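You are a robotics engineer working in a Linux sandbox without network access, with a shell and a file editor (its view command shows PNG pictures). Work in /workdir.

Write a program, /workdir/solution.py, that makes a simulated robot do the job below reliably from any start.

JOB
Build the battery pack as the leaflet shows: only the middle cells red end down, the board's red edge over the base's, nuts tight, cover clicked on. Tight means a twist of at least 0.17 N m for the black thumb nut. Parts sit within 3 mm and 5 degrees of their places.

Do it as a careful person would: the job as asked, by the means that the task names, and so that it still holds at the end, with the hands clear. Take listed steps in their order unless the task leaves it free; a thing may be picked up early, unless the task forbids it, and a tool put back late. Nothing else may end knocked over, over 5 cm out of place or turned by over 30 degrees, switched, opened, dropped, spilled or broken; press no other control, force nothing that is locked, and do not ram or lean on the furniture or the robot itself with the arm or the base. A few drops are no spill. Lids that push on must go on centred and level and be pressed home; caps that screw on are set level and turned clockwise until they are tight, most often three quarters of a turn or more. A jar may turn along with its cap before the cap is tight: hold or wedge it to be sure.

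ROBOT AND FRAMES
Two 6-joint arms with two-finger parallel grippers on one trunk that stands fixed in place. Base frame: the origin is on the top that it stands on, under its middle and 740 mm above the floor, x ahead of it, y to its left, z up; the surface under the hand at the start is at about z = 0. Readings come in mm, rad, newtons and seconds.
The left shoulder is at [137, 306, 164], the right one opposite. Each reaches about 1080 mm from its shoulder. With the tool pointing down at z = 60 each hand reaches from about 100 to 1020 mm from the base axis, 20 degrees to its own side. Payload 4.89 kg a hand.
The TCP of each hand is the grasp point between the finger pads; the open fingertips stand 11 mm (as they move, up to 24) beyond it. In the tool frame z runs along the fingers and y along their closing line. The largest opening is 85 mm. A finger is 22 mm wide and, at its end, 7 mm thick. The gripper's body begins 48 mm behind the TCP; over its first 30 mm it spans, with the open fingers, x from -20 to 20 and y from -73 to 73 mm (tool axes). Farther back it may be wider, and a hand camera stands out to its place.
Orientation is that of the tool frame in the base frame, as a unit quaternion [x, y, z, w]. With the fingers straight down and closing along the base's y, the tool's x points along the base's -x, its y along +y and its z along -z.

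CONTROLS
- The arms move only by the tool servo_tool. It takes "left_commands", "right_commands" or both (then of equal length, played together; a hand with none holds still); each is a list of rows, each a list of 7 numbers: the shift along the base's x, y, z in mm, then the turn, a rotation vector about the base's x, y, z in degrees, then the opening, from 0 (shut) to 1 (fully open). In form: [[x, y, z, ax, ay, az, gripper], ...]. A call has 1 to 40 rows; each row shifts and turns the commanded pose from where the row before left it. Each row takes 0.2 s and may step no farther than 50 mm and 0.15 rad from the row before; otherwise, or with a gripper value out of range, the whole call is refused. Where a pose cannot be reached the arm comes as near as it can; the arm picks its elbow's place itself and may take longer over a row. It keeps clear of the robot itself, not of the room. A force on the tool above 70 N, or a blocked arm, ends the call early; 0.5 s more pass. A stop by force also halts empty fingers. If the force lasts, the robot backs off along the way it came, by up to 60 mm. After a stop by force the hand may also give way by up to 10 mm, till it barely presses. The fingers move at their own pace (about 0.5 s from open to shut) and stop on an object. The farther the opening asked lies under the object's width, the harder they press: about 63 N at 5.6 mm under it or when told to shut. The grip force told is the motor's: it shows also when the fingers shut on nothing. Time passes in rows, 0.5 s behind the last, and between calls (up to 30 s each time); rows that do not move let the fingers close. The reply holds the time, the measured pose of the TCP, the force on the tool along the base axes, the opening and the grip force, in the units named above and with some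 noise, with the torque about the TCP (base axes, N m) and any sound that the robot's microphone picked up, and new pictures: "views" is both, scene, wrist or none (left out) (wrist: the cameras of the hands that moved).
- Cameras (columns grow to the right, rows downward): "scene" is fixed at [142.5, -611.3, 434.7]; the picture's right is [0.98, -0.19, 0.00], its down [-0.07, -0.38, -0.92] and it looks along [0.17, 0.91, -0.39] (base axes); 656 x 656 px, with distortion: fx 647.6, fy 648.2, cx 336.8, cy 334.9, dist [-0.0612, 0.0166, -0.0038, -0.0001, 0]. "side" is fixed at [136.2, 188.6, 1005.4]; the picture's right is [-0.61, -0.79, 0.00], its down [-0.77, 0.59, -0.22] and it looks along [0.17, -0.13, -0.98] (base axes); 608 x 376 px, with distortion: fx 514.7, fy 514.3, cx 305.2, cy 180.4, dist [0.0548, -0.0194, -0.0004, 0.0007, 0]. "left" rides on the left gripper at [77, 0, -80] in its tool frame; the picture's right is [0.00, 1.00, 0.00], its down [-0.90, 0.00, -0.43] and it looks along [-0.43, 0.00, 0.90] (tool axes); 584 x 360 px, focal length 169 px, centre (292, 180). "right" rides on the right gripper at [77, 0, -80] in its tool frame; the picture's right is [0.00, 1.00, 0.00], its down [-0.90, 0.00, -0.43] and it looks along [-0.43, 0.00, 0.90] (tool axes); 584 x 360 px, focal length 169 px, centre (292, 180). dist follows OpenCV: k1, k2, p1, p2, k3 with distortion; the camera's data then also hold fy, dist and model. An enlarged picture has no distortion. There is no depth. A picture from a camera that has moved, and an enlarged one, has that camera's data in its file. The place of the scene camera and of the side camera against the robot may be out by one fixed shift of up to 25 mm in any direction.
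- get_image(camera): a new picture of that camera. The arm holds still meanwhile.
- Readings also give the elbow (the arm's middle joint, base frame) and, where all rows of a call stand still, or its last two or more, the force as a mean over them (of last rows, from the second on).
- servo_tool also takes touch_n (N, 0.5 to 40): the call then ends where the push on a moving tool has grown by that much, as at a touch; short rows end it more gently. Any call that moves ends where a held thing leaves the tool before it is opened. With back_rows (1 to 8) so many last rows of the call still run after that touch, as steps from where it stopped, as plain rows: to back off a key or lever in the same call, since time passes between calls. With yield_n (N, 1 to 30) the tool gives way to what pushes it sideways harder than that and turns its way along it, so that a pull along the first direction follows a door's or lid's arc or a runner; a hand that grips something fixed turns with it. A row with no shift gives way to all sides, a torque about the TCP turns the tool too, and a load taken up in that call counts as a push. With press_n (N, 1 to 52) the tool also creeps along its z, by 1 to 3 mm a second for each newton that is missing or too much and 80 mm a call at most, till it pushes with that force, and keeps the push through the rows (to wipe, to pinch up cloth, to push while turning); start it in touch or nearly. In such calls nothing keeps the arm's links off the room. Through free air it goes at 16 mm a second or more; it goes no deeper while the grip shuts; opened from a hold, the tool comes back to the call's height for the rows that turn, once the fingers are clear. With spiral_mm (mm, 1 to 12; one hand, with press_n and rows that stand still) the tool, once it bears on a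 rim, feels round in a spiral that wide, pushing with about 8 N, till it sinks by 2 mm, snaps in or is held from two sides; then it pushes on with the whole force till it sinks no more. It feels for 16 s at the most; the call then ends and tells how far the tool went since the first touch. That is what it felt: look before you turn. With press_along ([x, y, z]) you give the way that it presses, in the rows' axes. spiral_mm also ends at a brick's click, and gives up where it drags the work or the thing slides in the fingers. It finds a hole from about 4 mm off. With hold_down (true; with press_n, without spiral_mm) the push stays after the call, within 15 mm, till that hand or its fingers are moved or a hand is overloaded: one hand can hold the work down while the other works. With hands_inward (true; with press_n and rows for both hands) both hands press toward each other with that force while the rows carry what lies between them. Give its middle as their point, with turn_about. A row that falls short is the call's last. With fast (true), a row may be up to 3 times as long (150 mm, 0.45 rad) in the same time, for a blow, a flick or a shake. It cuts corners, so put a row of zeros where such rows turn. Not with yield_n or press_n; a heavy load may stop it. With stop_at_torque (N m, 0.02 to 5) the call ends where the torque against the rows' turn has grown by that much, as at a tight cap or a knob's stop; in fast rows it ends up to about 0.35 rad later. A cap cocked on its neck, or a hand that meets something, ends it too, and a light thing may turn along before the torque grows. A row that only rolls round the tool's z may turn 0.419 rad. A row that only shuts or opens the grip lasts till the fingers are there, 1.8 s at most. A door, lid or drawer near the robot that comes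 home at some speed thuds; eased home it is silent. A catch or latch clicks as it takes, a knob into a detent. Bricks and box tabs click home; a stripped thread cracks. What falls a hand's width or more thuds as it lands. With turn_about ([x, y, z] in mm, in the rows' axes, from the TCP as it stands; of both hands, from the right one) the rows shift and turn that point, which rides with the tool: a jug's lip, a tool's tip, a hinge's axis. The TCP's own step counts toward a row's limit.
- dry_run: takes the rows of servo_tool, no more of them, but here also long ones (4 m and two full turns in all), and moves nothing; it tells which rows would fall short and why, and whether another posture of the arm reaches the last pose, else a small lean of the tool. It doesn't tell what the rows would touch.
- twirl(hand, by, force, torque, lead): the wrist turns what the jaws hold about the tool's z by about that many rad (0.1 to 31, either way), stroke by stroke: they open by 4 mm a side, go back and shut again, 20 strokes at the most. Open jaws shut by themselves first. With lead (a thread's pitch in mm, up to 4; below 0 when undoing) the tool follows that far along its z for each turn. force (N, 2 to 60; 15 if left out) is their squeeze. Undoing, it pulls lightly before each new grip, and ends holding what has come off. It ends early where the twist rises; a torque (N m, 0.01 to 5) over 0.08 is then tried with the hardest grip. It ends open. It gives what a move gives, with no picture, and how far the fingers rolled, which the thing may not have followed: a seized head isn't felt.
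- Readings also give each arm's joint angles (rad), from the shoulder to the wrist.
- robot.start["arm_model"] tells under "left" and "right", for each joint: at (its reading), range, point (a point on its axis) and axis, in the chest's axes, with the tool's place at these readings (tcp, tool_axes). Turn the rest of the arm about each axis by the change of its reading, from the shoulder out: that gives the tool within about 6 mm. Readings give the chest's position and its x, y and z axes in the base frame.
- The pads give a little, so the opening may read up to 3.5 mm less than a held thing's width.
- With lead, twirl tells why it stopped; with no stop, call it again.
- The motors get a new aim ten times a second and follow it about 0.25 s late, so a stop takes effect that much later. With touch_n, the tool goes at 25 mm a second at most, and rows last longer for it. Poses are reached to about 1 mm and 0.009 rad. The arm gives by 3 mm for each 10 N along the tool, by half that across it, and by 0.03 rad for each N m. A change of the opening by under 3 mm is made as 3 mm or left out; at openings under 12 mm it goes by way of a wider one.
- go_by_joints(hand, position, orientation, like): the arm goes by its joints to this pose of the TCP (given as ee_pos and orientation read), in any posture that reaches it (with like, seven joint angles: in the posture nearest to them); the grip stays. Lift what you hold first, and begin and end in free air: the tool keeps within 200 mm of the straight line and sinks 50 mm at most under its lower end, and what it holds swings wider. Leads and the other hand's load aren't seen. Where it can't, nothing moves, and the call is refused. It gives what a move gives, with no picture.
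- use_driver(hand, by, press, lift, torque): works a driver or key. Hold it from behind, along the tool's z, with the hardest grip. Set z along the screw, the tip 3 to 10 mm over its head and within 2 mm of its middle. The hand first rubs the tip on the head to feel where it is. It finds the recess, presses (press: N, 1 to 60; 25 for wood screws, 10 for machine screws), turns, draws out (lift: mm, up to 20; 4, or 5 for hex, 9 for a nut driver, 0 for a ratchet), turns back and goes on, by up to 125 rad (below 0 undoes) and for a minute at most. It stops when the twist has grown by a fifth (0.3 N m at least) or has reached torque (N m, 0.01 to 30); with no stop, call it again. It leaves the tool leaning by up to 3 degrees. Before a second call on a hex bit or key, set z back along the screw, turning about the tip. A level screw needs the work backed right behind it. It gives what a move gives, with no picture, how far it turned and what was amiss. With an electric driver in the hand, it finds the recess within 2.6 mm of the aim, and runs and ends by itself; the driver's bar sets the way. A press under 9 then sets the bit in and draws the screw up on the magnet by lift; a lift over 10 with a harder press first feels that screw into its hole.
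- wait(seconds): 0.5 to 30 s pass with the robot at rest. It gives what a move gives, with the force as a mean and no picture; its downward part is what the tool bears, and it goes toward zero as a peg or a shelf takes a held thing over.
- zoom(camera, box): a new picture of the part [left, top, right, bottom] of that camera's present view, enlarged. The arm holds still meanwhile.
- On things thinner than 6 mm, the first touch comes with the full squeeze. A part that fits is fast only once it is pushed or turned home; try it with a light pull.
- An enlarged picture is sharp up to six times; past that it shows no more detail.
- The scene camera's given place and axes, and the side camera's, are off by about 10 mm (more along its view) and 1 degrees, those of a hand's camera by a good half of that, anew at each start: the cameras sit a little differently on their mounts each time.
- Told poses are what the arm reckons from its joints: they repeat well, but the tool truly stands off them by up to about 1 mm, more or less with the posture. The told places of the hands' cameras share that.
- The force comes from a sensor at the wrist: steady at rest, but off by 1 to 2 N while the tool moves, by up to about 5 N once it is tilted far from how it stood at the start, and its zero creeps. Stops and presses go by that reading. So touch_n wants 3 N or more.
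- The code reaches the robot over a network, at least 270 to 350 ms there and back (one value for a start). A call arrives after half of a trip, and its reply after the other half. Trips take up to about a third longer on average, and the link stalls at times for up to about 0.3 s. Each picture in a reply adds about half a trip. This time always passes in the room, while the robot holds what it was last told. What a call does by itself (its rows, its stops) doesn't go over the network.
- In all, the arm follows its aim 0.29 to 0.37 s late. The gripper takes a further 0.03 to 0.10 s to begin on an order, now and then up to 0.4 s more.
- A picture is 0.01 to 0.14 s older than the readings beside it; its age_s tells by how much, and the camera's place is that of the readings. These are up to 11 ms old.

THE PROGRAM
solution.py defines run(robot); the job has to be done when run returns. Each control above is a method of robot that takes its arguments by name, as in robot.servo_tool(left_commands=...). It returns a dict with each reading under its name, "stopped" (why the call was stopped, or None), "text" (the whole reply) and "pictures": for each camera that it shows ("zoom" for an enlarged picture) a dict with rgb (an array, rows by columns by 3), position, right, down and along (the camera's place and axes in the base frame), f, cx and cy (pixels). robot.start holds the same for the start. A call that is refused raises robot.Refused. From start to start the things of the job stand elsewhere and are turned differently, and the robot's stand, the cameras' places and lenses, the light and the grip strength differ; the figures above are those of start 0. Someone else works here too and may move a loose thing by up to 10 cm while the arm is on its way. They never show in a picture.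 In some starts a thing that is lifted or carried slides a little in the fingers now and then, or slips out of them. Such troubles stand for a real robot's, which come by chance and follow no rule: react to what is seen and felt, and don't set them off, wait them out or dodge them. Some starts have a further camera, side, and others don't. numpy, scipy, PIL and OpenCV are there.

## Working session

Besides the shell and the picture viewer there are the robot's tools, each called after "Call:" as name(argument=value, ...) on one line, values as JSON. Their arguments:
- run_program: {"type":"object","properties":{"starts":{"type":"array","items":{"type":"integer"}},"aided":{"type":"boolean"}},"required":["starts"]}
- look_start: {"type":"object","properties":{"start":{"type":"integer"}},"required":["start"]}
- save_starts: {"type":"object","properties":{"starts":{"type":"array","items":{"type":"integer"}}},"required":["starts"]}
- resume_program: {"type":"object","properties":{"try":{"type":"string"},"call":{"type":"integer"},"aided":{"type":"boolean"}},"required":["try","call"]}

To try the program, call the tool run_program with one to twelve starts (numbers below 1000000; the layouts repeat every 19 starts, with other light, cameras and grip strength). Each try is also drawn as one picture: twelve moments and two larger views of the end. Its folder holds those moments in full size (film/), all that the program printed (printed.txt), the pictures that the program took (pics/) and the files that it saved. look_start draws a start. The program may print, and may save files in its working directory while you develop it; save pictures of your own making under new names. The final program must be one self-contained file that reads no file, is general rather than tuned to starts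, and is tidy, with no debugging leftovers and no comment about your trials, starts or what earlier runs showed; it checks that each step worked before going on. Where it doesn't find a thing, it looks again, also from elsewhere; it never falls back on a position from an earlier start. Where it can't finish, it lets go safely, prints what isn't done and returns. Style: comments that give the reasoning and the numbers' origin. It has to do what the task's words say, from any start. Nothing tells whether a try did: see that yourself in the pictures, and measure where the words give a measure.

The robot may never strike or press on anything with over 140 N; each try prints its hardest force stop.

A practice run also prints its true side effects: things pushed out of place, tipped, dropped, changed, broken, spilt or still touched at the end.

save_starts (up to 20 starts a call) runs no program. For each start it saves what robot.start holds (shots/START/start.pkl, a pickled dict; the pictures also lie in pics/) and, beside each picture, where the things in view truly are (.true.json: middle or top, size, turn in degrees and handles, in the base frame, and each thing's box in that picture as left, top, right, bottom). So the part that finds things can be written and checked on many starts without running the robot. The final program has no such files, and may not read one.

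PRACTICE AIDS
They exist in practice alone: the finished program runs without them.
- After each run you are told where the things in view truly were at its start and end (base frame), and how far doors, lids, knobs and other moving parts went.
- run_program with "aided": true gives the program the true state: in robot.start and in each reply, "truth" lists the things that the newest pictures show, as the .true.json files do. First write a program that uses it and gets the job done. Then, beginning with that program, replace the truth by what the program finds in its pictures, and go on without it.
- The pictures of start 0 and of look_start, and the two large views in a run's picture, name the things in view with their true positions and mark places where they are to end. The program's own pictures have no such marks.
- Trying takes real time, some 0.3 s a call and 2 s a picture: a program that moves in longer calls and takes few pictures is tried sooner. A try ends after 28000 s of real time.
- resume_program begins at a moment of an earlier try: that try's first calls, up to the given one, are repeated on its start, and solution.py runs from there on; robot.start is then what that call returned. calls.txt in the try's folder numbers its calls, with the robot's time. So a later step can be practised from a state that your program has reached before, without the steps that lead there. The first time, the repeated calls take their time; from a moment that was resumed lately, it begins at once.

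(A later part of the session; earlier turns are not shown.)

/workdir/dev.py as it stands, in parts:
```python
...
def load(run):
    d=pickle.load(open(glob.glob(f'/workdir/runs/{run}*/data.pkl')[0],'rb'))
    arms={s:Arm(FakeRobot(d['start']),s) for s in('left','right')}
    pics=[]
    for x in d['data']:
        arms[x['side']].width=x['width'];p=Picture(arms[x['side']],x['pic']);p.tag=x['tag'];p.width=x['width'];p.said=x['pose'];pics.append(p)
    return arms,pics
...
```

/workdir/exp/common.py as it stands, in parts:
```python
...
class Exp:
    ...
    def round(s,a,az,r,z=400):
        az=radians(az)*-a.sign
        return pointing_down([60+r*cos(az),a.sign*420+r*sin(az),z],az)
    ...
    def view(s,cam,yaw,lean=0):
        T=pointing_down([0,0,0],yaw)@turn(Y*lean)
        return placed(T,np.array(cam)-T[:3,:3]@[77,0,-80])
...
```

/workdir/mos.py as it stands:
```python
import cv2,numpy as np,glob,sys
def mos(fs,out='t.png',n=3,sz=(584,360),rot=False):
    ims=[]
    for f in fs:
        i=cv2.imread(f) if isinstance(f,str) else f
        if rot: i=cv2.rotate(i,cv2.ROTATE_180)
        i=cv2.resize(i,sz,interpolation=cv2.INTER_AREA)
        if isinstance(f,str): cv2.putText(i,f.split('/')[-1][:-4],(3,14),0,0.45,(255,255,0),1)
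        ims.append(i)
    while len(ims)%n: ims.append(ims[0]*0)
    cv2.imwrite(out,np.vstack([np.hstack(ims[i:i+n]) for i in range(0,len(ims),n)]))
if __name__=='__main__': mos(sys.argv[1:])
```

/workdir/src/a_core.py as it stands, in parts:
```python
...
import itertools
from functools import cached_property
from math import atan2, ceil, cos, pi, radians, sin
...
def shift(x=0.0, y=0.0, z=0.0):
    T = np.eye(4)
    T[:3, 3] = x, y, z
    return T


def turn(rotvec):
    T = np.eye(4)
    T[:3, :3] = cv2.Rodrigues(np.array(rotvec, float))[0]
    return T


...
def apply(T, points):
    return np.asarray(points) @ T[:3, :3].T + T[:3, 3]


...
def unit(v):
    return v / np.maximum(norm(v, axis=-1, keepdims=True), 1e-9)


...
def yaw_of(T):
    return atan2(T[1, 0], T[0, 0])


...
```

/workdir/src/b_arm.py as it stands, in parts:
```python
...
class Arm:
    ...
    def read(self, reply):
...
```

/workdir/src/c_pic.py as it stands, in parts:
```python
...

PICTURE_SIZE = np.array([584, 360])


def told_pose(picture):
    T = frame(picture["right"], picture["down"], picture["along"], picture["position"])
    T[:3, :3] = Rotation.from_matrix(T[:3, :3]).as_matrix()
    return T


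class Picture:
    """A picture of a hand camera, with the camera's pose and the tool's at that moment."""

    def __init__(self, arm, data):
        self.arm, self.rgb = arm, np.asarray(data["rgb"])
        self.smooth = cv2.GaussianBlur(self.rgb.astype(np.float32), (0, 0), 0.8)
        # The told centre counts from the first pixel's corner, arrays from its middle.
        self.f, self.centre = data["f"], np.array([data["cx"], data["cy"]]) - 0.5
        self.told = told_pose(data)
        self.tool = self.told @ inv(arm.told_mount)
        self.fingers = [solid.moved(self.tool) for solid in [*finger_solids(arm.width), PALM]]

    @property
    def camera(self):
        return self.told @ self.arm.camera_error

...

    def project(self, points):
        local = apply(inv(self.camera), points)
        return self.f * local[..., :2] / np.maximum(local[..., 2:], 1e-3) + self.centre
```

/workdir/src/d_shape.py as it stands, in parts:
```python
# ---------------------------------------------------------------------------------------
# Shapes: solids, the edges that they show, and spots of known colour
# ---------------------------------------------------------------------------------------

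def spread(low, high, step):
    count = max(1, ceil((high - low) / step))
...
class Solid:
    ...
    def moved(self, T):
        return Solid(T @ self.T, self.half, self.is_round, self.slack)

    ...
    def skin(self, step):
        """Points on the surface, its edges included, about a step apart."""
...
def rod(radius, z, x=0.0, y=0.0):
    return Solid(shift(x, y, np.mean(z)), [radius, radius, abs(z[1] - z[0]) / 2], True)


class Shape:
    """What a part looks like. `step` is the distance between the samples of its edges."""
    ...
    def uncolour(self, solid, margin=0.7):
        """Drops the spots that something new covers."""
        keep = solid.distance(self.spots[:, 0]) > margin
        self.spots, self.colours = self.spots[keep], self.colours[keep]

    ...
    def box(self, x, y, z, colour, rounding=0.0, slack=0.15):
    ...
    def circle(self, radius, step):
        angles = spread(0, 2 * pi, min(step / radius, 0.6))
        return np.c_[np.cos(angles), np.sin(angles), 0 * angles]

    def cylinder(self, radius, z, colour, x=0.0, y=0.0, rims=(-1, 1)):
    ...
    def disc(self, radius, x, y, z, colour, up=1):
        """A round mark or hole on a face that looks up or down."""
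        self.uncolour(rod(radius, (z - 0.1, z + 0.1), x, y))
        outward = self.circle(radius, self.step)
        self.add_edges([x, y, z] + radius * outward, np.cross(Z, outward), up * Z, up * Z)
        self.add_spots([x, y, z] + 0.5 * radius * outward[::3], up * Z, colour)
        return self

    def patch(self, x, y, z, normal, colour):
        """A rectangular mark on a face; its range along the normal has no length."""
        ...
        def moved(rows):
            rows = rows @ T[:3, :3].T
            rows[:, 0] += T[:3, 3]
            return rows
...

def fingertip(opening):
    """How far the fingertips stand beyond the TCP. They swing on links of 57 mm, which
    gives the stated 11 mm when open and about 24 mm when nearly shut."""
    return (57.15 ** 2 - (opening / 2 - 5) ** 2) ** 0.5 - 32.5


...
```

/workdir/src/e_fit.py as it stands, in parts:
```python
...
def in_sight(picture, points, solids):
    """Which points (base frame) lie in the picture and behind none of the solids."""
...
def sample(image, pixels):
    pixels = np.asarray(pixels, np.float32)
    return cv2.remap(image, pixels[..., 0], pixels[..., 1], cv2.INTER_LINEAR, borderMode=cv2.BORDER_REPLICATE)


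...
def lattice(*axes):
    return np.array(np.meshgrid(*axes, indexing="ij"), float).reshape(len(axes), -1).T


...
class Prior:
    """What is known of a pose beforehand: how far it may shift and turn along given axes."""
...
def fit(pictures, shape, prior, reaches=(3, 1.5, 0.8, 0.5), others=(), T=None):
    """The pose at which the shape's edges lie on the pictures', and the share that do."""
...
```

View /workdir/t.png

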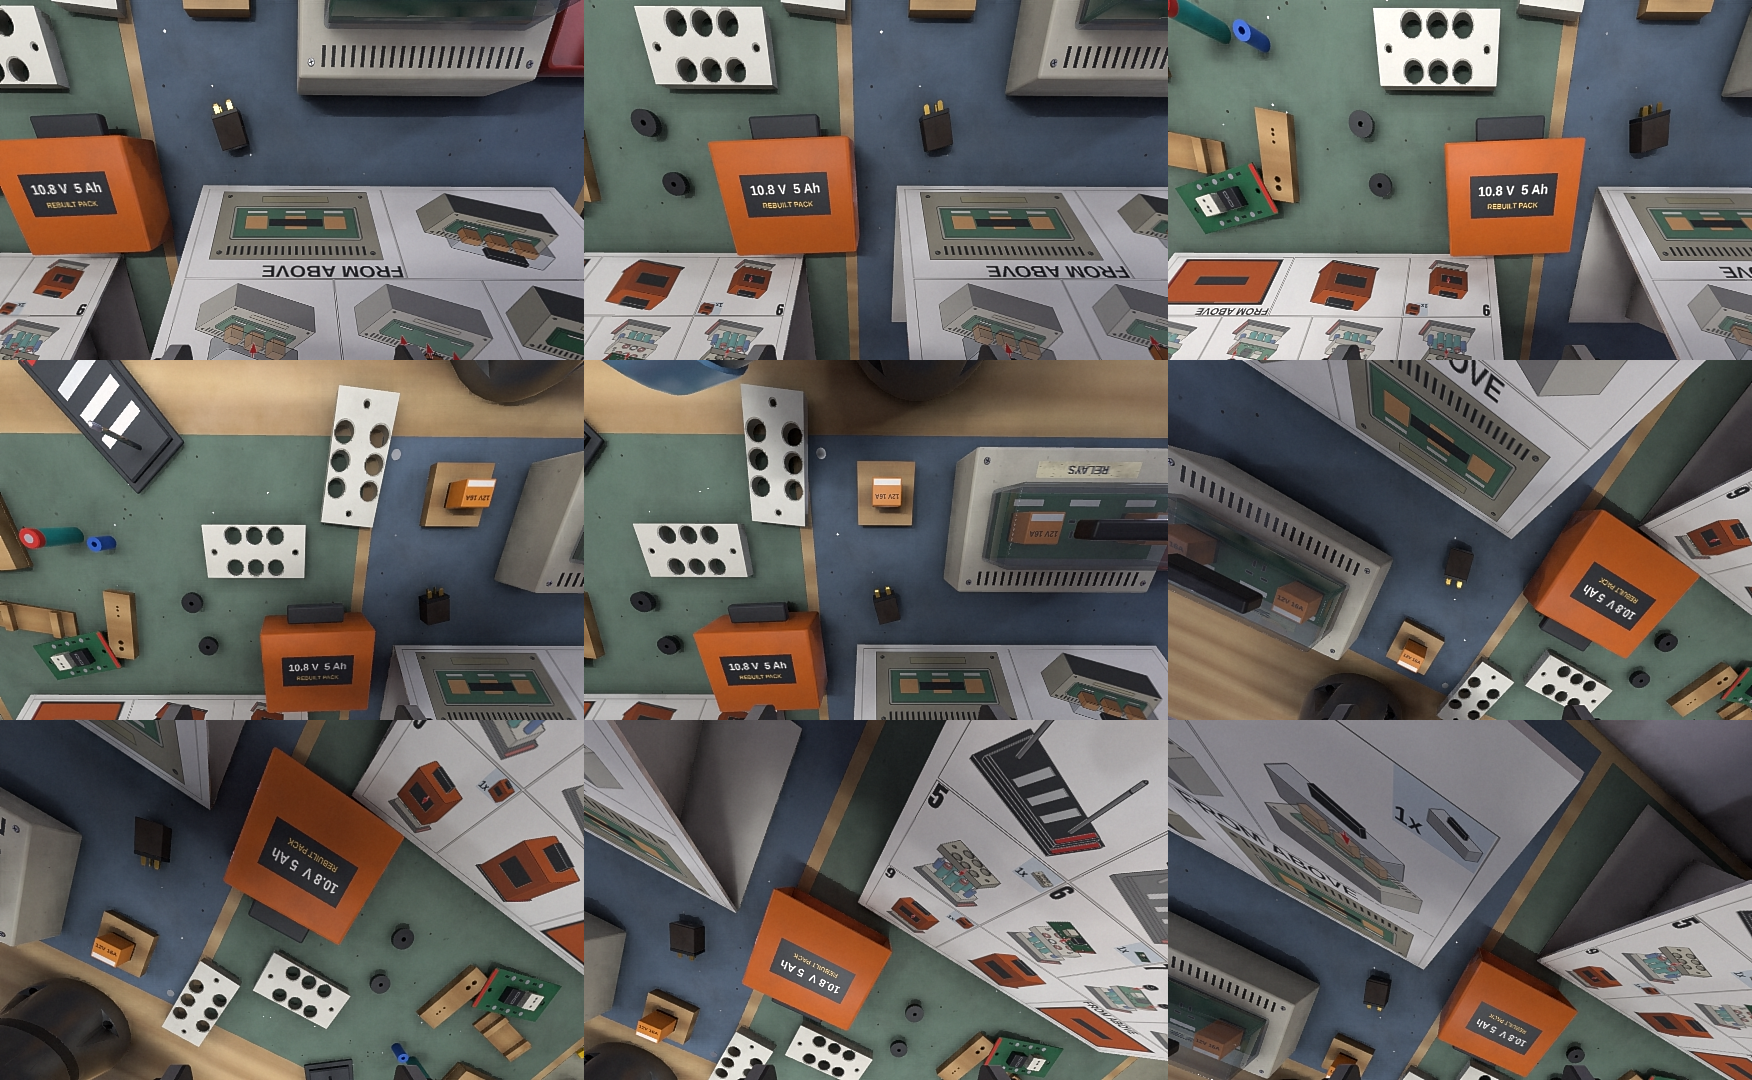

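View /workdir/t2.png

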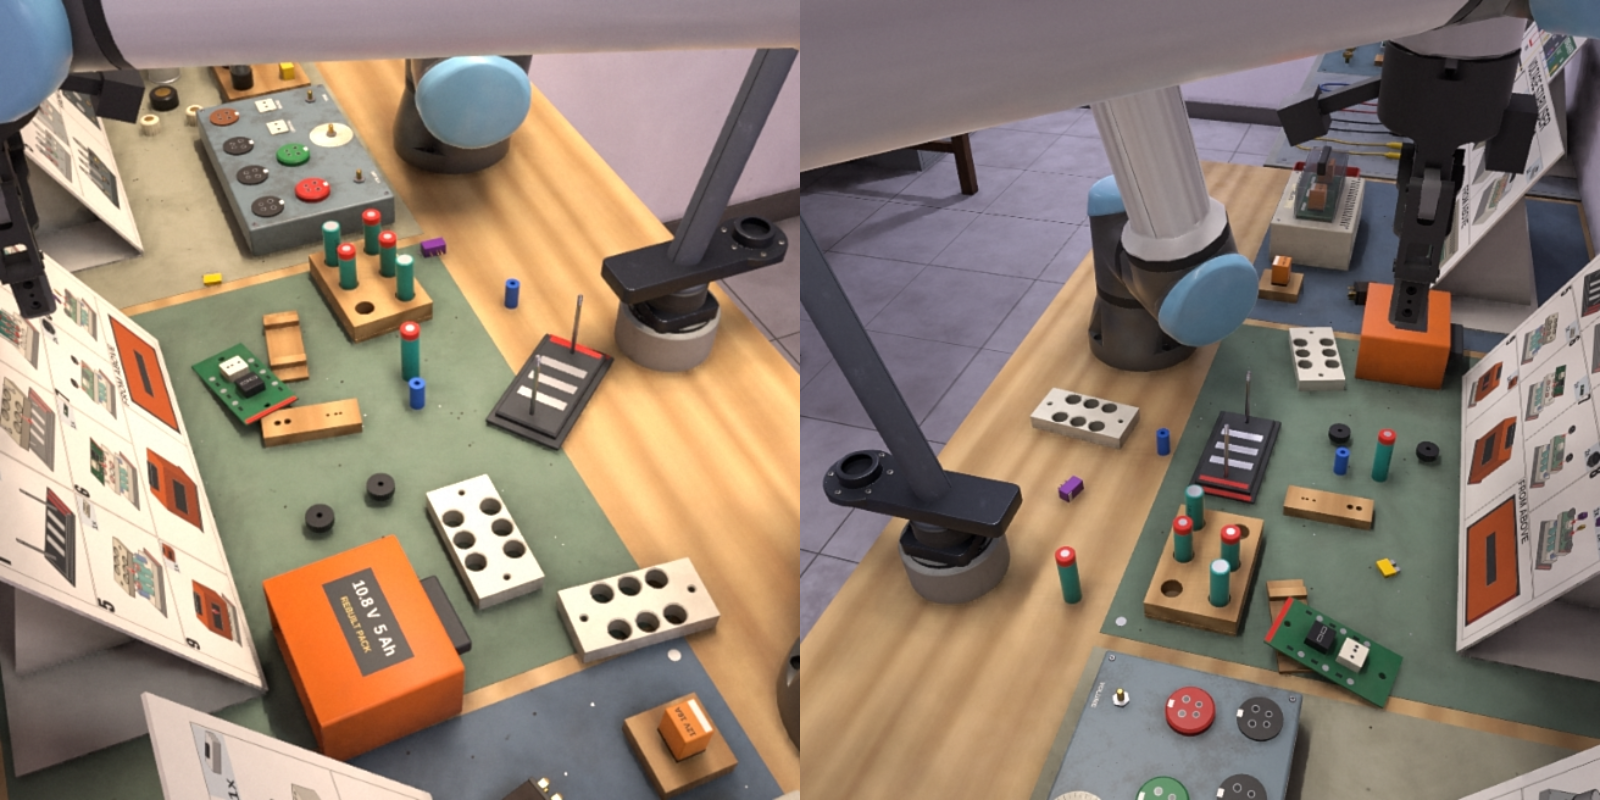

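```bash
cd /workdir && python - <<'E'
from dev import *
import collections
for r in('007_start7','008_start2'):
    arms,pics=load(r);print(r,collections.Counter(str(p.tag) for p in pics))
seen={}
for p in pics: seen.setdefault(str(p.tag),[]).append(p)
ims=[]
for k,v in seen.items(): ims+=[v[0].rgb[...,::-1].copy(),v[len(v)//2].rgb[...,::-1].copy()]
mos(ims[:20],'t.png',n=4,sz=(467,288))
E
```

```text
007_start7 Counter({'survey': 22, 'z3': 22})
008_start2 Counter({'base': 9, 'holder': 8, 'board': 6, 'cover': 4, 'nut': 3, 'module': 3, 'cells': 3, 'fuse': 2, 'spacer': 2, 'cell': 1})
```

View /workdir/t.png

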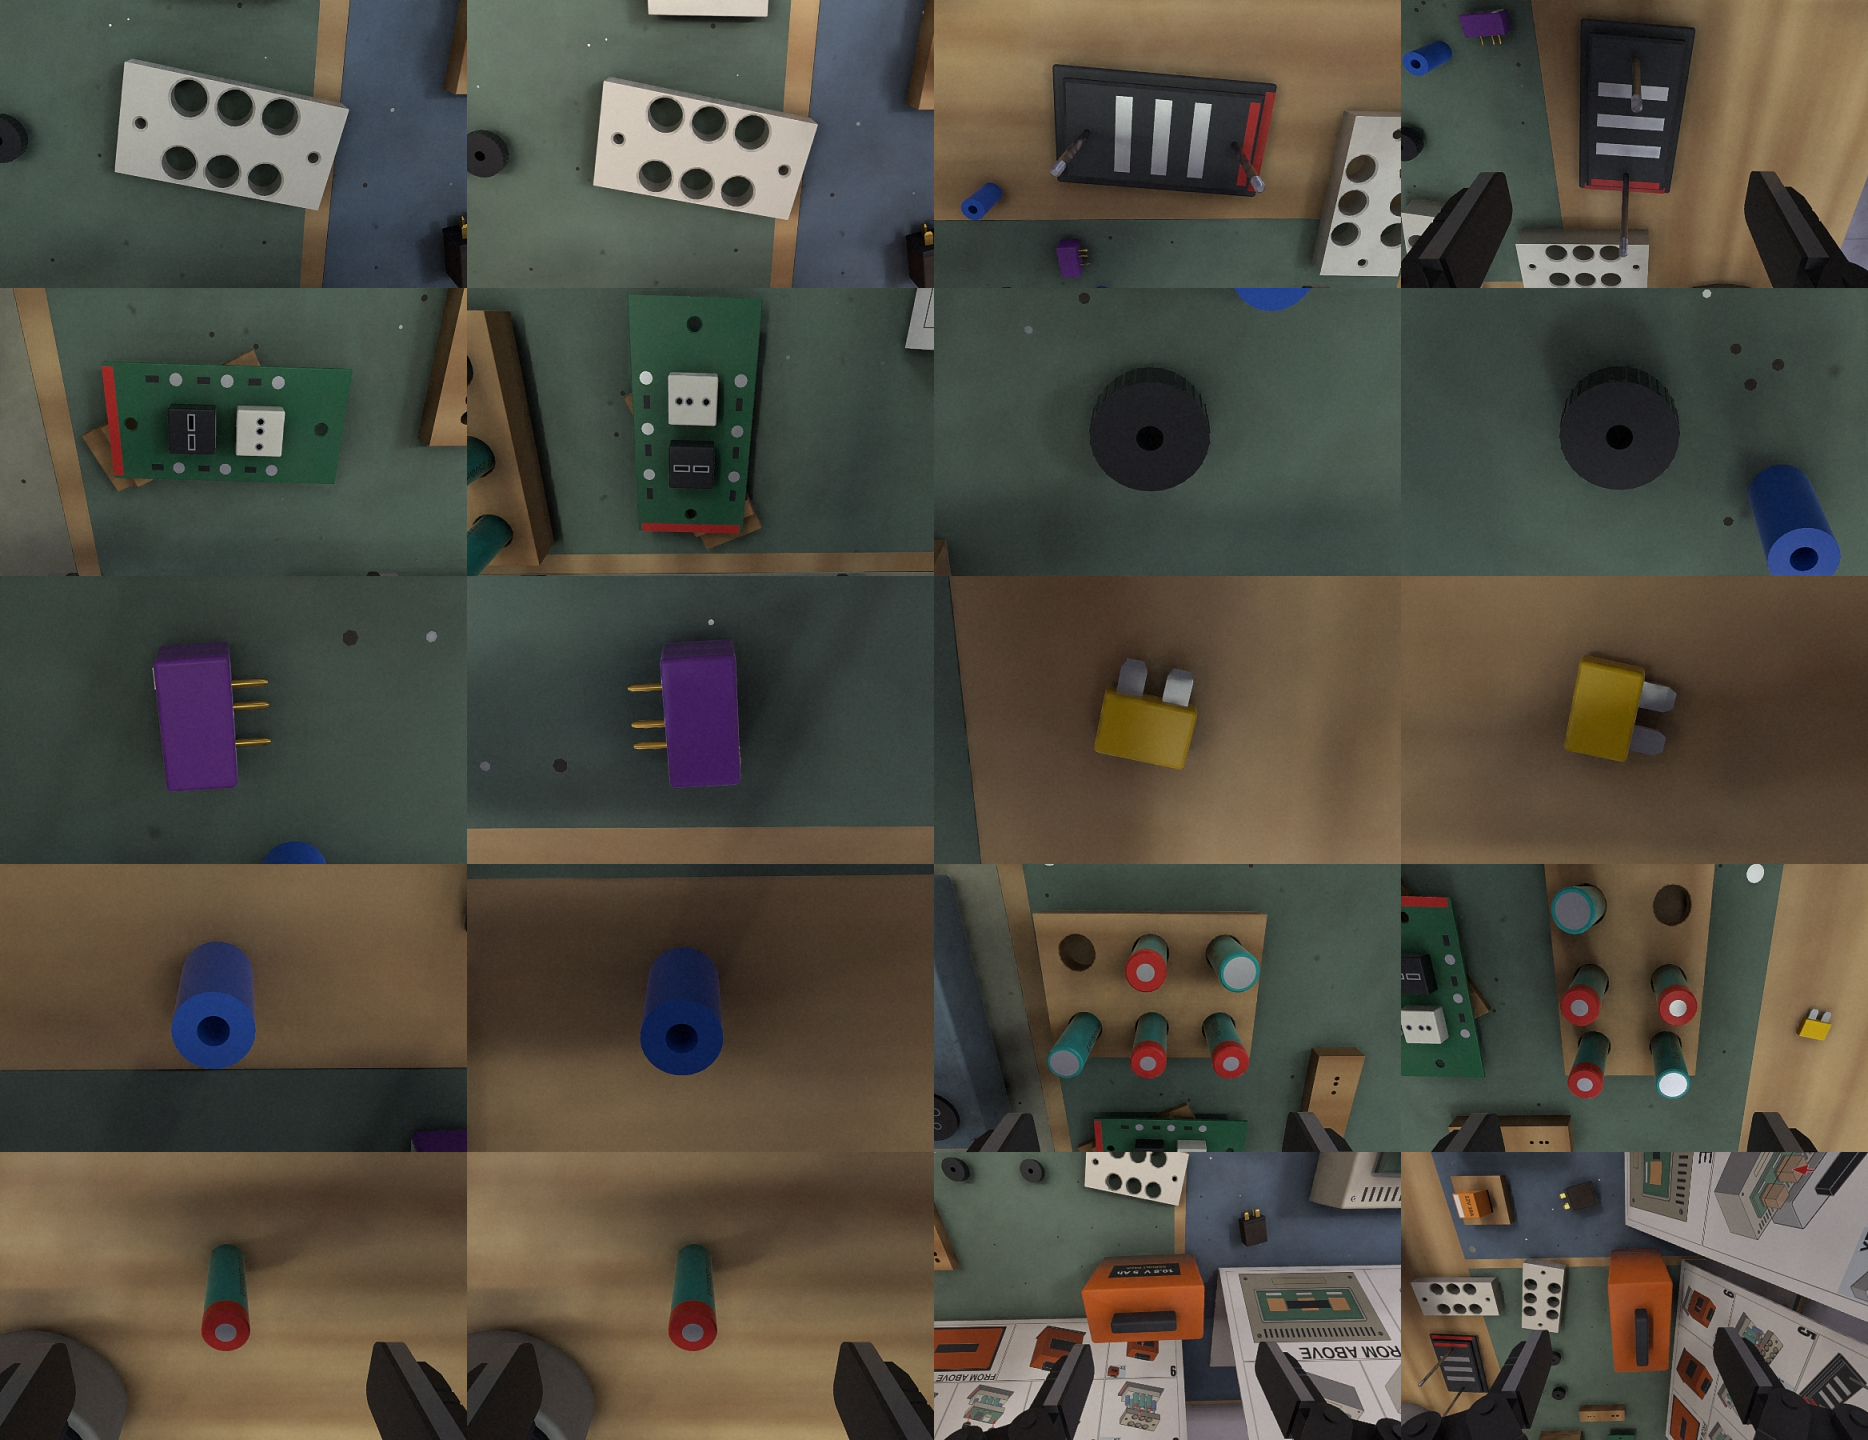

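```bash
cd /workdir && python - <<'E'
import re
s=open('src/d_shape.py').read()
s=s.replace('''        self.uncolour(rod(radius, (z - 0.1, z + 0.1), x, y))
''','''        self.uncolour(rod(radius, (z - 1, z + 1), x, y))
''')
# the gripper moves to a file of its own
i=s.index('def fingertip(')
open('src/d_shape.py','w').write(s[:i])
open('src/d_zhand.py','w').write('''# ---------------------------------------------------------------------------------------
# The gripper, in the tool frame
# ---------------------------------------------------------------------------------------

'''+s[i:].rstrip()+'\n\n\n')
E
cat > src/f_parts.py <<'E'
# ---------------------------------------------------------------------------------------
# The parts. Each one's frame has its origin in the middle of the face that it is seated
# on, z up and x toward the pack's red end.
# ---------------------------------------------------------------------------------------

CELL_PLACES = [(x, y) for x in (-24, 0, 24) for y in (-17.5, 17.5)]
STUDS = (-47, 47)
STUD_TOP = 89


def base_shape():
    shape = Shape(3)
    shape.box((-69, 69), (-38, 38), (0, 6), "black", 1).box((-61.2, 61.2), (-31.2, 31.2), (6, 13), "black", 1)
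    for x in (-24, 0, 24):
        shape.patch((x - 5.1, x + 5.1), (-24.1, 24.1), (13.3, 13.3), Z, None)
    shape.patch((52.8, 58.9), (-27.1, 27.1), (13.3, 13.3), Z, "red")
    shape.patch((62.8, 68.8), (-33.3, 33.3), (6.3, 6.3), Z, "red")
    for x in STUDS:
        shape.cylinder(2.4, (13, STUD_TOP - 3), None, x, rims=())
    return shape


def holder_shape():
    # The holes' rims show at the foot of their chamfers, 1.1 mm under the faces.
    shape = Shape(3).box((-58, 58), (-29, 29), (0, 18), "white", slack=1.3)
    for z, up in ((16.9, 1), (1.1, -1)):
        for x, y in CELL_PLACES:
            shape.disc(9.35, x, y, z, None, up)
        for x in STUDS:
            shape.disc(2.8, x, 0, z, None, up)
    return shape


def cell_shape():
    shape = Shape(2).cylinder(9, (0, 57), "teal", rims=(-1,)).cylinder(9, (57, 65), "red")
    return shape.disc(3.8, 0, 0, 65, None).disc(7.3, 0, 0, 0, None, -1)


def spacer_shape():
    return Shape(1.5).cylinder(7.5, (0, 29), "blue").disc(2.95, 0, 0, 29, None).disc(2.95, 0, 0, 0, None, -1)


def board_shape():
    shape = Shape(2.5).box((-58, 58), (-29, 29), (0, 1.6), "green")
    shape.patch((53, 58), (-27.2, 27.2), (1.7, 1.7), Z, "red")
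    for x in STUDS:
        shape.disc(3.3, x, 0, 1.6, None)
    for x, y in itertools.product((-24, 0, 24), (-22, 22)):
        shape.disc(3, x, y, 1.7, None).patch((x + 8, x + 14), (y - 1.6, y + 1.6), (1.7, 1.7), Z, None)
    shape.box((-27, -5), (-11, 11), (1.6, 13), "white").box((5, 27), (-11, 11), (1.6, 13), "black")
    for y in MODULE_PINS:
        shape.disc(1.3, -16, y, 13, None)
    for y in FUSE_BLADES:
        shape.patch((14.15, 17.85), (y - 4, y + 4), (13, 13), Z, None)
    return shape


def nut_shape():
    shape = Shape(1.5).cylinder(6, (0, 7), "black", rims=(-1,)).cylinder(12.5, (7, 16), "black")
    return shape.disc(2.8, 0, 0, 16, None).disc(2.8, 0, 0, 0, None, -1)


MODULE_PINS, FUSE_BLADES, PIN_LENGTH = (6, -1.5, -6), (-4.7, 4.7), 7


def module_shape():
    shape = Shape(1.2).box((-7, 7), (-13, 13), (0, 14), "purple", 0.8)
    for y in MODULE_PINS:
        shape.cylinder(0.75, (-PIN_LENGTH, 0), None, 0, y, rims=())
    return shape


def fuse_shape():
    shape = Shape(1).box((-2.75, 2.75), (-9.5, 9.5), (0, 13), "yellow", 0.6)
    for y in FUSE_BLADES:
        shape.box((-0.4, 0.4), (y - 2.6, y + 2.6), (-PIN_LENGTH, 0), None)
    return shape


def cover_shape():
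    shape = Shape(4).box((-65, 65), (-35, 35), (0, 111), "orange", 3)
    shape.box((-34, 34), (-7, 7), (111, 131), "black", 3)
    return shape.patch((-42, 42), (-35.1, -35.1), (41, 80), -Y, "black")


E
python - <<'E'
from dev import *
import json
for n in (19,26,30,36):
    d=pickle.load(open(glob.glob(f'runs/01[12]_start{n}/data.pkl')[0],'rb'))
    print(n,[(v['name'][-6:],v['centre'],v['yaw'],v['tilt'],v['size']) for v in d['truth'].values() if any(k in v['name'] for k in('board','fuse','module','cover'))])
E
```

```text
19 [(' board', [452.0, -39.0, 16.0], 176.0, 10, [116.0, 58.0, 13.0]), ('e fuse', [346.0, -25.0, 3.0], -99.0, 90, [6.0, 19.0, 20.0]), ('module', [145.0, 109.0, 7.0], 10.0, 90, [14.0, 26.0, 21.0])]
26 [(' board', [419.0, -91.0, 14.0], 105.0, 7, [116.0, 58.0, 13.0]), ('e fuse', [409.0, -265.0, 3.0], -101.0, 90, [6.0, 19.0, 20.0]), ('module', [167.0, -214.0, 7.0], 88.0, 90, [14.0, 26.0, 21.0])]
30 [(' board', [378.0, -14.0, 18.0], 166.0, 10, [116.0, 58.0, 13.0]), ('e fuse', [418.0, 100.0, 3.0], 34.0, 90, [6.0, 19.0, 20.0]), ('module', [69.0, 122.0, 7.0], 162.0, 90, [14.0, 26.0, 21.0])]
36 [(' board', [466.0, -130.0, 14.0], 73.0, 14, [116.0, 58.0, 13.0]), ('e fuse', [255.0, 183.0, 3.0], 106.0, 90, [6.0, 19.0, 20.0]), ('module', [185.0, -174.0, 7.0], 88.0, 90, [14.0, 26.0, 21.0]), (' cover', [481.0, 261.0, 66.0], -87.0, 0, [130.0, 70.0, 131.0])]
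```

```bash
cd /workdir && cat >> dev.py <<'E'

def survey_of(n):
    r=glob.glob(f'/workdir/runs/01[12]_start{n}')[0]
    arms,pics=load(r.split('/')[-1]+'/../'+r.split('/')[-1])
    cal=pickle.load(open(r+'/cal.pkl','rb'))
    for a in arms.values(): a.camera_error=cal[a.side]
    truth=list(pickle.load(open(r+'/data.pkl','rb'))['truth'].values())
    return arms,pics,truth
E
sed -i "s#d=pickle.load(open(glob.glob(f'/workdir/runs/{run}\*/data.pkl')\[0\],'rb'))#d=pickle.load(open(glob.glob(f'/workdir/runs/{run}/data.pkl')[0],'rb'))#; s#arms,pics=load(r.split('/')\[-1\]+'/../'+r.split('/')\[-1\])#arms,pics=load(r.split('/')[-1])#" dev.py
cat > t1.py <<'E'
from dev import *
import collections
S=collections.defaultdict(list)
sh={'battery pack base':base_shape(),'cell holder':holder_shape(),'teal cell':cell_shape(),'blue spacer':spacer_shape(),'black thumb nut':nut_shape(),'orange pack cover':cover_shape()}
for n in range(19,38):
    arms,pics,truth=survey_of(n)
    for p in pics:
        ref=np.median(p.smooth.reshape(-1,3)[::37].mean(1))
        def add(k,pts,sol=()):
            pts=pts[in_sight(p,pts,sol)]
            if len(pts):
                c=sample(p.smooth,p.project(pts)[None])[0]
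                S[k].append([*np.median(c,0),ref,n,p.arm.sign])
        for t in truth:
            c=np.array(t['centre']);T=shift(*c)@turn(Z*radians(t['yaw']))
            if t['name'] in sh:
                s=sh[t['name']];T=T@turn(X*radians(t['tilt']))@shift(z=-t['size'][2]/2)
                if t['tilt'] not in(0,180): continue
                for k in set(s.colours):
                    sp=s.spots[s.colours==k];pts=apply(T,sp[:,0]);nr=sp[:,1]@T[:3,:3].T
                    ok=((unit(p.camera[:3,3]-pts)*nr).sum(1)>.35)&((pts[:,2]>30)|(t['name']!='teal cell'))
                    add(k+' '+t['name'].split()[-1],pts[ok],[x.moved(T) for x in s.solids])
            elif 'fuse' in t['name']: add('yellow',(c+[0,0,2.5])[None])
            elif 'module' in t['name']: add('purple',(c+[0,0,7])[None])
            elif 'board' in t['name']: add('green',apply(T,[[-37,10,-5],[-37,-10,-5],[37,10,-5],[37,-10,-5],[-37,0,-5]]))
        for c in p.smooth.reshape(-1,3)[np.random.randint(0,584*360,60)]: S['bg'].append([*c,ref,n,p.arm.sign])
pickle.dump(dict(S),open('col.pkl','wb'))
E
python t1.py; cat > t2.py <<'E'
from dev import *
S=pickle.load(open('col.pkl','rb'))
im=np.full((1100,1100,3),255,np.uint8)
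def ch(c):
    l=np.log(c[:,:3]+10);return np.c_[(2*l[:,0]-l[:,1]-l[:,2])/6**.5,(l[:,1]-l[:,2])/2**.5]
cols={'bg':(200,200,200),'red':(0,0,255),'teal':(160,160,0),'blue':(255,0,0),'green':(0,160,0),'yellow':(0,200,230),'purple':(160,0,160),'orange':(0,120,255),'white':(255,200,255),'black':(0,0,0)}
for k in sorted(S,key=lambda k:k!='bg'):
    c=np.array(S[k]);u=ch(c)
    for x,y in u: cv2.circle(im,(int(550+x*330),int(550-y*330)),1,cols[k.split()[0]],-1)
    a=np.degrees(np.arctan2(u[:,1],u[:,0]));m=np.degrees(np.angle(np.exp(1j*np.radians(a)).mean()));a=(a-m+180)%360-180+m
    print(f'{k:14}',len(c),'hue',np.percentile(a,[5,50,95]).round(),'sat',np.percentile(norm(u,axis=1),[5,50,95]),'light',np.percentile(np.log((c[:,:3].mean(1)+10)/(c[:,3]+10)),[5,50,95]))
for r in(.25,.5,1,1.5): cv2.circle(im,(550,550),int(r*330),(120,120,120),1)
cv2.imwrite('t.png',im)
E
python t2.py
```

```text
bg             35340 hue [  6.  44. 212.] sat [0.03 0.13 0.52] light [-0.73 -0.    0.53]
black base     451 hue [-152.    9.  157.] sat [0.01 0.04 0.13] light [-0.78 -0.4  -0.14]
white holder   738 hue [ 28.  42. 141.] sat [0.01 0.08 0.18] light [-0.24  0.55  0.78]
blue spacer    682 hue [-156. -144. -126.] sat [0.2  0.53 0.78] light [-0.7  -0.28  0.25]
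black nut      830 hue [-152.   -4.  104.] sat [0.01 0.04 0.13] light [-1.19 -0.76 -0.21]
red base       367 hue [-0.  5. 11.] sat [0.42 0.74 0.9 ] light [-0.52 -0.06  0.25]
green          409 hue [120. 140. 152.] sat [0.18 0.36 0.45] light [-0.66 -0.4  -0.08]
teal cell      1611 hue [105. 167. 178.] sat [0.19 0.42 0.7 ] light [-0.84 -0.55 -0.24]
red cell       1176 hue [ 1.  6. 12.] sat [0.5  0.8  0.98] light [-0.5  -0.05  0.3 ]
yellow         341 hue [36. 53. 56.] sat [0.41 1.08 1.7 ] light [-0.04  0.27  0.55]
purple         277 hue [-79. -70. -43.] sat [0.34 0.51 0.62] light [-0.25  0.08  0.33]
orange cover   40 hue [26. 30. 34.] sat [0.58 0.94 1.11] light [-0.92 -0.34  0.11]
black cover    29 hue [-128.  -11.   38.] sat [0.01 0.05 0.39] light [-1.13 -0.66 -0.26]
```

View /workdir/t.png

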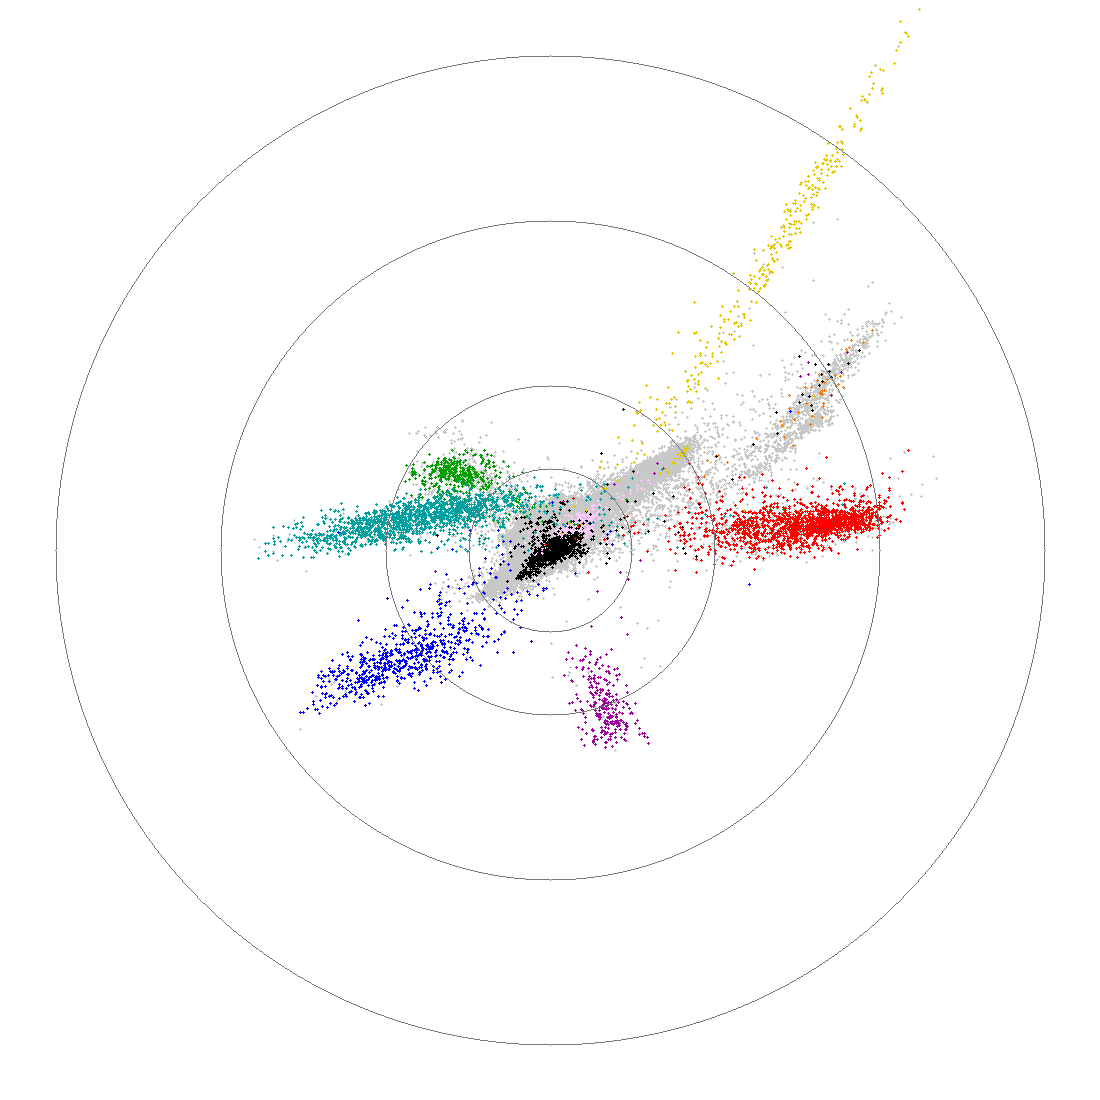

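```bash
cd /workdir && python - <<'E'
s=open('src/c_pic.py').read()
s=s.replace('''PICTURE_SIZE = np.array([584, 360])
''','''PICTURE_SIZE = np.array([584, 360])
# The parts' paints: hue and its tolerance in degrees, and the least saturation, on a plane
# of logarithmic colour ratios that shadows hardly change. The bench's wood and mats stay
# under these saturations.
PAINTS = {"red": (6, 16, 0.42), "orange": (29, 12, 0.62), "yellow": (53, 12, 0.6), "green": (140, 19, 0.24),
          "teal": (169, 17, 0.25), "blue": (-144, 20, 0.36), "purple": (-70, 25, 0.27)}


def ramp(value, middle, width):
    """Goes from 0 to 1 as the value passes the middle."""
    return np.clip(0.5 + (value - middle) / width, 0, 1)
''')
s=s.replace('''    def project(self''','''    def likeness(self, colour):
        """For each pixel, from 0 to 1, how well it agrees with a named colour."""
        red, green, blue = np.log(self.smooth + 10).transpose(2, 0, 1)
        chroma = (2 * red - green - blue) / 6 ** 0.5 + 1j * (green - blue) / 2 ** 0.5
        if colour in PAINTS:
            hue, tolerance, saturation = PAINTS[colour]
            off = abs(np.angle(chroma * np.exp(-1j * radians(hue)), deg=True))
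            return (ramp(abs(chroma), saturation, 0.12) * ramp(-off, -tolerance, 10)).astype(np.float32)
        # Exposure differs, so white and black are judged against the picture's median.
        light = (red + green + blue) / 3
        light = (light - np.median(light[::4, ::4])) * (1 if colour == "white" else -1)
        return ramp(-abs(chroma), -0.22, 0.12) * ramp(light, 0.25, 0.5)

    def project(self''')
s=s.replace('''        self.tool = self.told @ inv(arm.told_mount)
''','''        self.tool = self.told @ inv(arm.told_mount)
        self.likeness = cache(self.likeness)
''')
s=s.replace('''    def project(self''','''    def from_plane(self, z, corner, step):
        """The homography from the cells (row along x, column along y) of a level grid."""
        lens = np.array([[self.f, 0, self.centre[0]], [0, self.f, self.centre[1]], [0, 0, 1]])
        return lens @ inv(self.camera)[:3] @ [[0, step, corner[0]], [step, 0, corner[1]], [0, 0, z], [0, 0, 1]]

    def project(self''')
open('src/c_pic.py','w').write(s)
s=open('src/a_core.py').read()
s=s.replace('from functools import cached_property','from functools import cache, cached_property')
open('src/a_core.py','w').write(s)
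E
cat >> src/f_parts.py <<'E'
class Kind:
    """A sort of part.

    rests: the turns from upright that it can lie in. symmetry: how many turns about its z
    look alike, 0 for a round part. props: the heights and tilts at which a stand may bear it."""

    def __init__(self, name, shape, paint, rests, symmetry, props=((0, 0),)):
        self.name, self.shape, self.paint, self.symmetry = name, shape, paint, symmetry
        self.skin = np.vstack([solid.skin(4) for solid in shape.solids])
        self.middle = apply(shape.solids[0].T, [0, 0, 0])
        self.radius = norm(self.skin - self.middle, axis=1).max()
        self.props = props
        self.rests = []
        for rotvec in rests:
            T = turn(rotvec) @ shift(*-self.middle)
            self.rests.append(shift(z=-apply(T, self.skin)[:, 2].min()) @ T)

    def yaws(self, rest, count):
        """Turns about the vertical, 1/count of a round apart, without those that look alike."""
        repeats = (self.symmetry or count) if abs(rest[2, 2]) > 0.9 else 1
        return np.arange(max(1, count // repeats)) * 2 * pi / count


UPRIGHT, OVER = 0 * X, pi * X
BASE = Kind("base", base_shape(), "red", [UPRIGHT], 1)
HOLDER = Kind("holder", holder_shape(), "white", [UPRIGHT, pi / 2 * X], 2)
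CELL = Kind("cell", cell_shape(), "teal", [UPRIGHT, OVER, pi / 2 * Y], 0, [(0, 0), (6, 0)])
SPACER = Kind("spacer", spacer_shape(), "blue", [UPRIGHT, pi / 2 * Y], 0)
BOARD = Kind("board", board_shape(), "green", [UPRIGHT], 1, [(0, 0), (14, 0), (11, 10), (11, -10)])
NUT = Kind("nut", nut_shape(), "black", [UPRIGHT, OVER], 0)
MODULE = Kind("module", module_shape(), "purple", [pi / 2 * Y, -pi / 2 * Y, OVER], 1)
FUSE = Kind("fuse", fuse_shape(), "yellow", [pi / 2 * Y], 2)
COVER = Kind("cover", cover_shape(), "orange", [UPRIGHT, -pi / 2 * X, pi / 2 * X], 1)
NEEDED = {COVER: 1, BASE: 1, BOARD: 1, HOLDER: 2, CELL: 6, SPACER: 2, MODULE: 1, FUSE: 1, NUT: 2}


E
cat > src/g_find.py <<'E'
# ---------------------------------------------------------------------------------------
# Finding parts: by paint first, then by shape
# ---------------------------------------------------------------------------------------

BENCH_CORNER, BENCH_SIZE = np.array([-60, -480]), np.array([700, 1080])


def on_grid(picture, image, z, step, outside=0):
    """An image of the picture's size, laid on a level grid over the bench."""
    rows, columns = (BENCH_SIZE / step).astype(int)
    return cv2.warpPerspective(image, picture.from_plane(z, BENCH_CORNER, step), (columns, rows),
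                               flags=cv2.INTER_LINEAR | cv2.WARP_INVERSE_MAP, borderValue=(outside,) * 3)


def paint_places(pictures, kind, count, step=3.0):
    """The places where the pictures agree best on a blot of the kind's paint.

    Drawings on the leaflets have the same paints, but shift from view to view."""
    heights = {round(apply(rest, kind.middle)[2] + kind.props[-1][0]) for rest in kind.rests}
    blur, best = kind.radius / 3 / step, 0
    for z in heights:
        votes = sum(on_grid(p, p.likeness(kind.paint), z, step) for p in pictures)
        views = sum(on_grid(p, np.ones(p.rgb.shape[:2], np.float32), z, step) for p in pictures)
        share = (votes / (views + 0.5)).astype(np.float32)
        best = np.maximum(best, cv2.GaussianBlur(share, (0, 0), blur) - cv2.GaussianBlur(share, (0, 0), 3 * blur))
    peaks = np.argwhere((best == ndimage.maximum_filter(best, int(3 * blur) + 3)) & (best > 0.015))
    return BENCH_CORNER + step * peaks[np.argsort(-best[tuple(peaks.T)])[:count]]


def paint_support(pictures, shape, poses):
    """For each pose, how well the spots that face the cameras have their colours (-1 to 1).

    A spot that shows another of the part's colours counts against the pose: that tells a
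    cell's ends apart, and the board's."""
    colours, total, weights = sorted(set(shape.colours)), 0, 1e-6
    for colour in colours:
        spots = shape.spots[shape.colours == colour]
        spots = spots[np.random.default_rng(0).permutation(len(spots))[:120]]
        points, normals = (spots[:, i] @ poses[:, :3, :3].transpose(0, 2, 1) for i in (0, 1))
        points = points + poses[:, None, :3, 3]
        found, facing = 0, 1e-6
        for picture in pictures:
            rivals = [picture.likeness(other) for other in colours if other != colour]
            image = picture.likeness(colour) - (np.max(rivals, axis=0) * 0.6 if rivals else 0)
            pixels = picture.project(points)
            faces = np.maximum((unit(picture.camera[:3, 3] - points) * normals).sum(axis=2) - 0.1, 0)
            found, facing = found + (sample(image, pixels) * faces).sum(axis=1), facing + faces.sum(axis=1)
        weight = np.sqrt(facing * np.sum(shape.colours == colour) / len(spots))
        total, weights = total + weight * found / facing, weights + weight
    return total / weights


def best_views(pictures, kind, place, count=5):
    """The pictures that show the most of the kind's paint round a place."""
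    reach = kind.radius * np.linspace(-0.6, 0.6, 7)
    points = lattice(reach, reach, [kind.rests[0][2, 3] + kind.middle[2]]) + [*place, 0]

    def paint(picture):
        seen = in_sight(picture, points, ())
        return seen.mean() ** 2 * sample(picture.likeness(kind.paint), picture.project(points)[None]).mean()
    paints = np.array([paint(picture) for picture in pictures])
    return [pictures[i] for i in np.argsort(-paints)[:count] if paints[i] > 0.3 * paints.max()]


def resting_prior(kind, T, pictures):
    """A part may lie anywhere, but its height and tilt are known unless a stand bears it."""
    drop, tilt = np.ptp(kind.props, axis=0) / 3 + [0.7, 0.7]
    return Prior(T, [10, 10, drop], [tilt, tilt, 20])


def locate(pictures, kind, place, others=()):
    """The pose near a place that explains the pictures best, and its merit (0 to 2)."""
    pictures = best_views(pictures, kind, place)
    if not pictures:
        return 0, None
    guesses = [turn(Z * yaw) @ shift(z=z) @ turn(Y * radians(tilt)) @ rest
               for rest in kind.rests for z, tilt in kind.props for yaw in kind.yaws(rest, 24)]
    guesses = shift(*place) @ np.array(guesses)
    # Each guess climbs toward the paint in ever finer steps; the poorer half drops out.
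    moves = np.array([shift(*xy) for xy in lattice([-1, 0, 1], [-1, 0, 1])]) - np.eye(4)
    for step in kind.radius * np.array([0.45, 0.25, 0.12, 0.06, 0.03]):
        tries = guesses[:, None] + step * moves
        support = paint_support(pictures, kind.shape, tries.reshape(-1, 4, 4)).reshape(len(tries), -1)
        order = np.argsort(-support.max(axis=1))[:max(12, len(tries) // 2)]
        guesses, support = tries[order, support.argmax(axis=1)[order]], support.max(axis=1)[order]
    best = 0, None
    for T in guesses[support > max(0.2, support[0] - 0.15)]:
        reaches = np.clip(kind.radius / 12, 1.5, 5) * np.array([1, 0.6, 0.3]), 0.5
        T, share = fit(pictures, kind.shape, resting_prior(kind, T, pictures), np.r_[reaches], others)
        merit = share + paint_support(pictures, kind.shape, T[None])[0]
        if merit > best[0]:
            best = merit, T
    return best


E
cat > t1.py <<'E'
from dev import *
import time
names={'battery pack base':BASE,'cell holder':HOLDER,'teal cell':CELL,'blue spacer':SPACER,'black thumb nut':NUT,'orange pack cover':COVER,'green contact board':BOARD,'yellow blade fuse':FUSE,'purple balance module':MODULE}
def mid(k,T):
    return apply(T,(k.skin.min(0)+k.skin.max(0))/2)
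for n in map(int,sys.argv[1:]):
    arms,pics,truth=survey_of(n);print('start',n)
    for k,c in NEEDED.items():
        t0=time.time();tr=[t for t in truth if names[t['name']] is k];out=[]
        for pl in paint_places(pics,k,c+3):
            m,T=locate(pics,k,pl)
            if T is None: out.append('-');continue
            e=[mid(k,T)-t['centre'] for t in tr] or [mid(k,T)];i=np.argmin(norm(e,axis=1))
            tilt=np.degrees(np.arccos(T[2,2]))
            out.append(f'{m:.2f}'+(f' e{e[i].round(1)} t{tilt-tr[i]["tilt"]:.0f}'+(f' y{(np.degrees(yaw_of(T))-tr[i]["yaw"]+180)%360-180:.0f}' if k.symmetry else '') if norm(e[i])<12 else f' X{mid(k,T).round()}'))
        print(f'  {k.name:7}{time.time()-t0:4.1f}s',' | '.join(out))
E
python t1.py 19 30
```

```text
start 19
  cover   2.2s 1.39 X[476. 339.  64.] | 0.72 X[607.  16.  35.] | 0.58 X[582.  69.  35.] | -
  base    3.0s 1.34 e[ 4.9  2.5 -1.5] t2 y-5 | 0.73 X[ 376. -274.   43.] | 0.55 X[526. 205.  43.] | 0.58 X[645. -68.  43.]
  board   2.6s 1.13 e[-0.5  0.5  3. ] t-10 y3 | 1.39 e[-0.2 -0.3  2. ] t-2 y1 | - | -
  holder  1.9s 1.04 X[ 569. -278.   29.] | 1.41 e[1.8 0.2 0.6] t2 y3 | 1.80 e[0.9 0.4 0. ] t0 y-180 | 1.75 e[0.7 0.6 0.3] t0 y-180 | 1.27 e[-1.6  0.4  0.2] t1 y4
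  cell    1.3s 1.74 e[ 0.3 -0.2 -0.3] t0 | 0.91 e[ 0.2 -0.2 -0.4] t-0 | 0.86 e[0.3 0.7 0.3] t-0 | 1.41 e[ 0.8  0.2 -0.1] t0 | 1.47 e[ 0.7  0.2 -0.7] t1
  spacer  0.5s 1.83 e[-0.2  0.5 -0.3] t0 | 1.82 e[-0.2  0.1 -0.9] t0
  module  0.7s 1.54 e[-0.5  0.2 -0.1] t0 y155
  fuse    1.6s 1.83 e[ 0.8  0.7 -0.1] t-1 y167 | 0.71 X[379. 487.   2.] | 1.39 X[ 615. -400.    3.] | 0.77 X[270. 503.   3.]
  nut     0.6s 1.93 e[ 0.3  0.4 -0.2] t0 | 1.42 X[438. -38.  10.] | 0.92 X[ 103. -382.    9.] | 1.29 X[ 543. -371.    8.] | 1.27 X[286.  81.   7.]
start 30
  cover   1.8s 1.25 X[409. 465.  33.] | 0.58 X[546.  87.  35.] | 0.52 X[ 274. -515.   36.] | 0.45 X[507. 197.  36.]
  base    4.0s 0.66 X[ 329. -177.   43.] | 0.84 X[234. 209.  42.] | 0.50 X[473. 316.  43.] | 0.74 X[513. 476.  43.]
  board   1.8s 1.72 e[0.2 0.1 0.4] t1 y-0 | 1.54 e[0.2 0.2 0.3] t0 y-0 | - | -
  holder  2.5s 1.84 e[ 0.3 -0.1  0.2] t0 y179 | 1.89 e[ 0.3 -0.1  0.3] t0 y179 | 1.32 e[-2.1  3.6  1.9] t1 y-180 | 1.07 X[ 482. -341.   28.] | 1.00 X[ 525. -183.   29.]
  cell    2.5s 1.86 e[ 0.2 -0.1  0.7] t1 | 0.93 e[1.  0.1 0.5] t-1 | 0.94 e[ 0.4 -0.   0.1] t-0 | 1.38 e[ 0.5 -0.2  0.1] t1 | 1.21 e[-0.3 -1.8  4. ] t2 | 1.48 e[-0.   0.2  0.1] t0 | 0.61 X[349. -15.  15.]
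  spacer  0.5s 1.94 e[-0.3 -0.7  0.6] t1 | 1.76 e[-0.3  0.7 -0.5] t0
  module  1.1s 1.74 e[ 0.2 -0.2  0.2] t0 y-46 | 1.04 X[614.  98.   7.] | 0.91 X[620. -61.   7.] | 1.07 X[615. 206.  10.]
  fuse    1.9s 1.55 e[ 0.6  1.4 -1.3] t-0 y107 | 1.07 X[ 381. -456.    3.] | 1.32 X[ 209. -437.    4.] | 0.69 X[ 418. -396.    3.]
  nut     0.6s 1.17 X[365. -10.   8.] | 1.20 X[ 389. -434.    8.] | 1.81 e[-0.1  0.7 -0.1] t0 | 1.68 e[-0.2 -0.2 -0.3] t0 | 1.14 X[ 489. -441.    8.]
```

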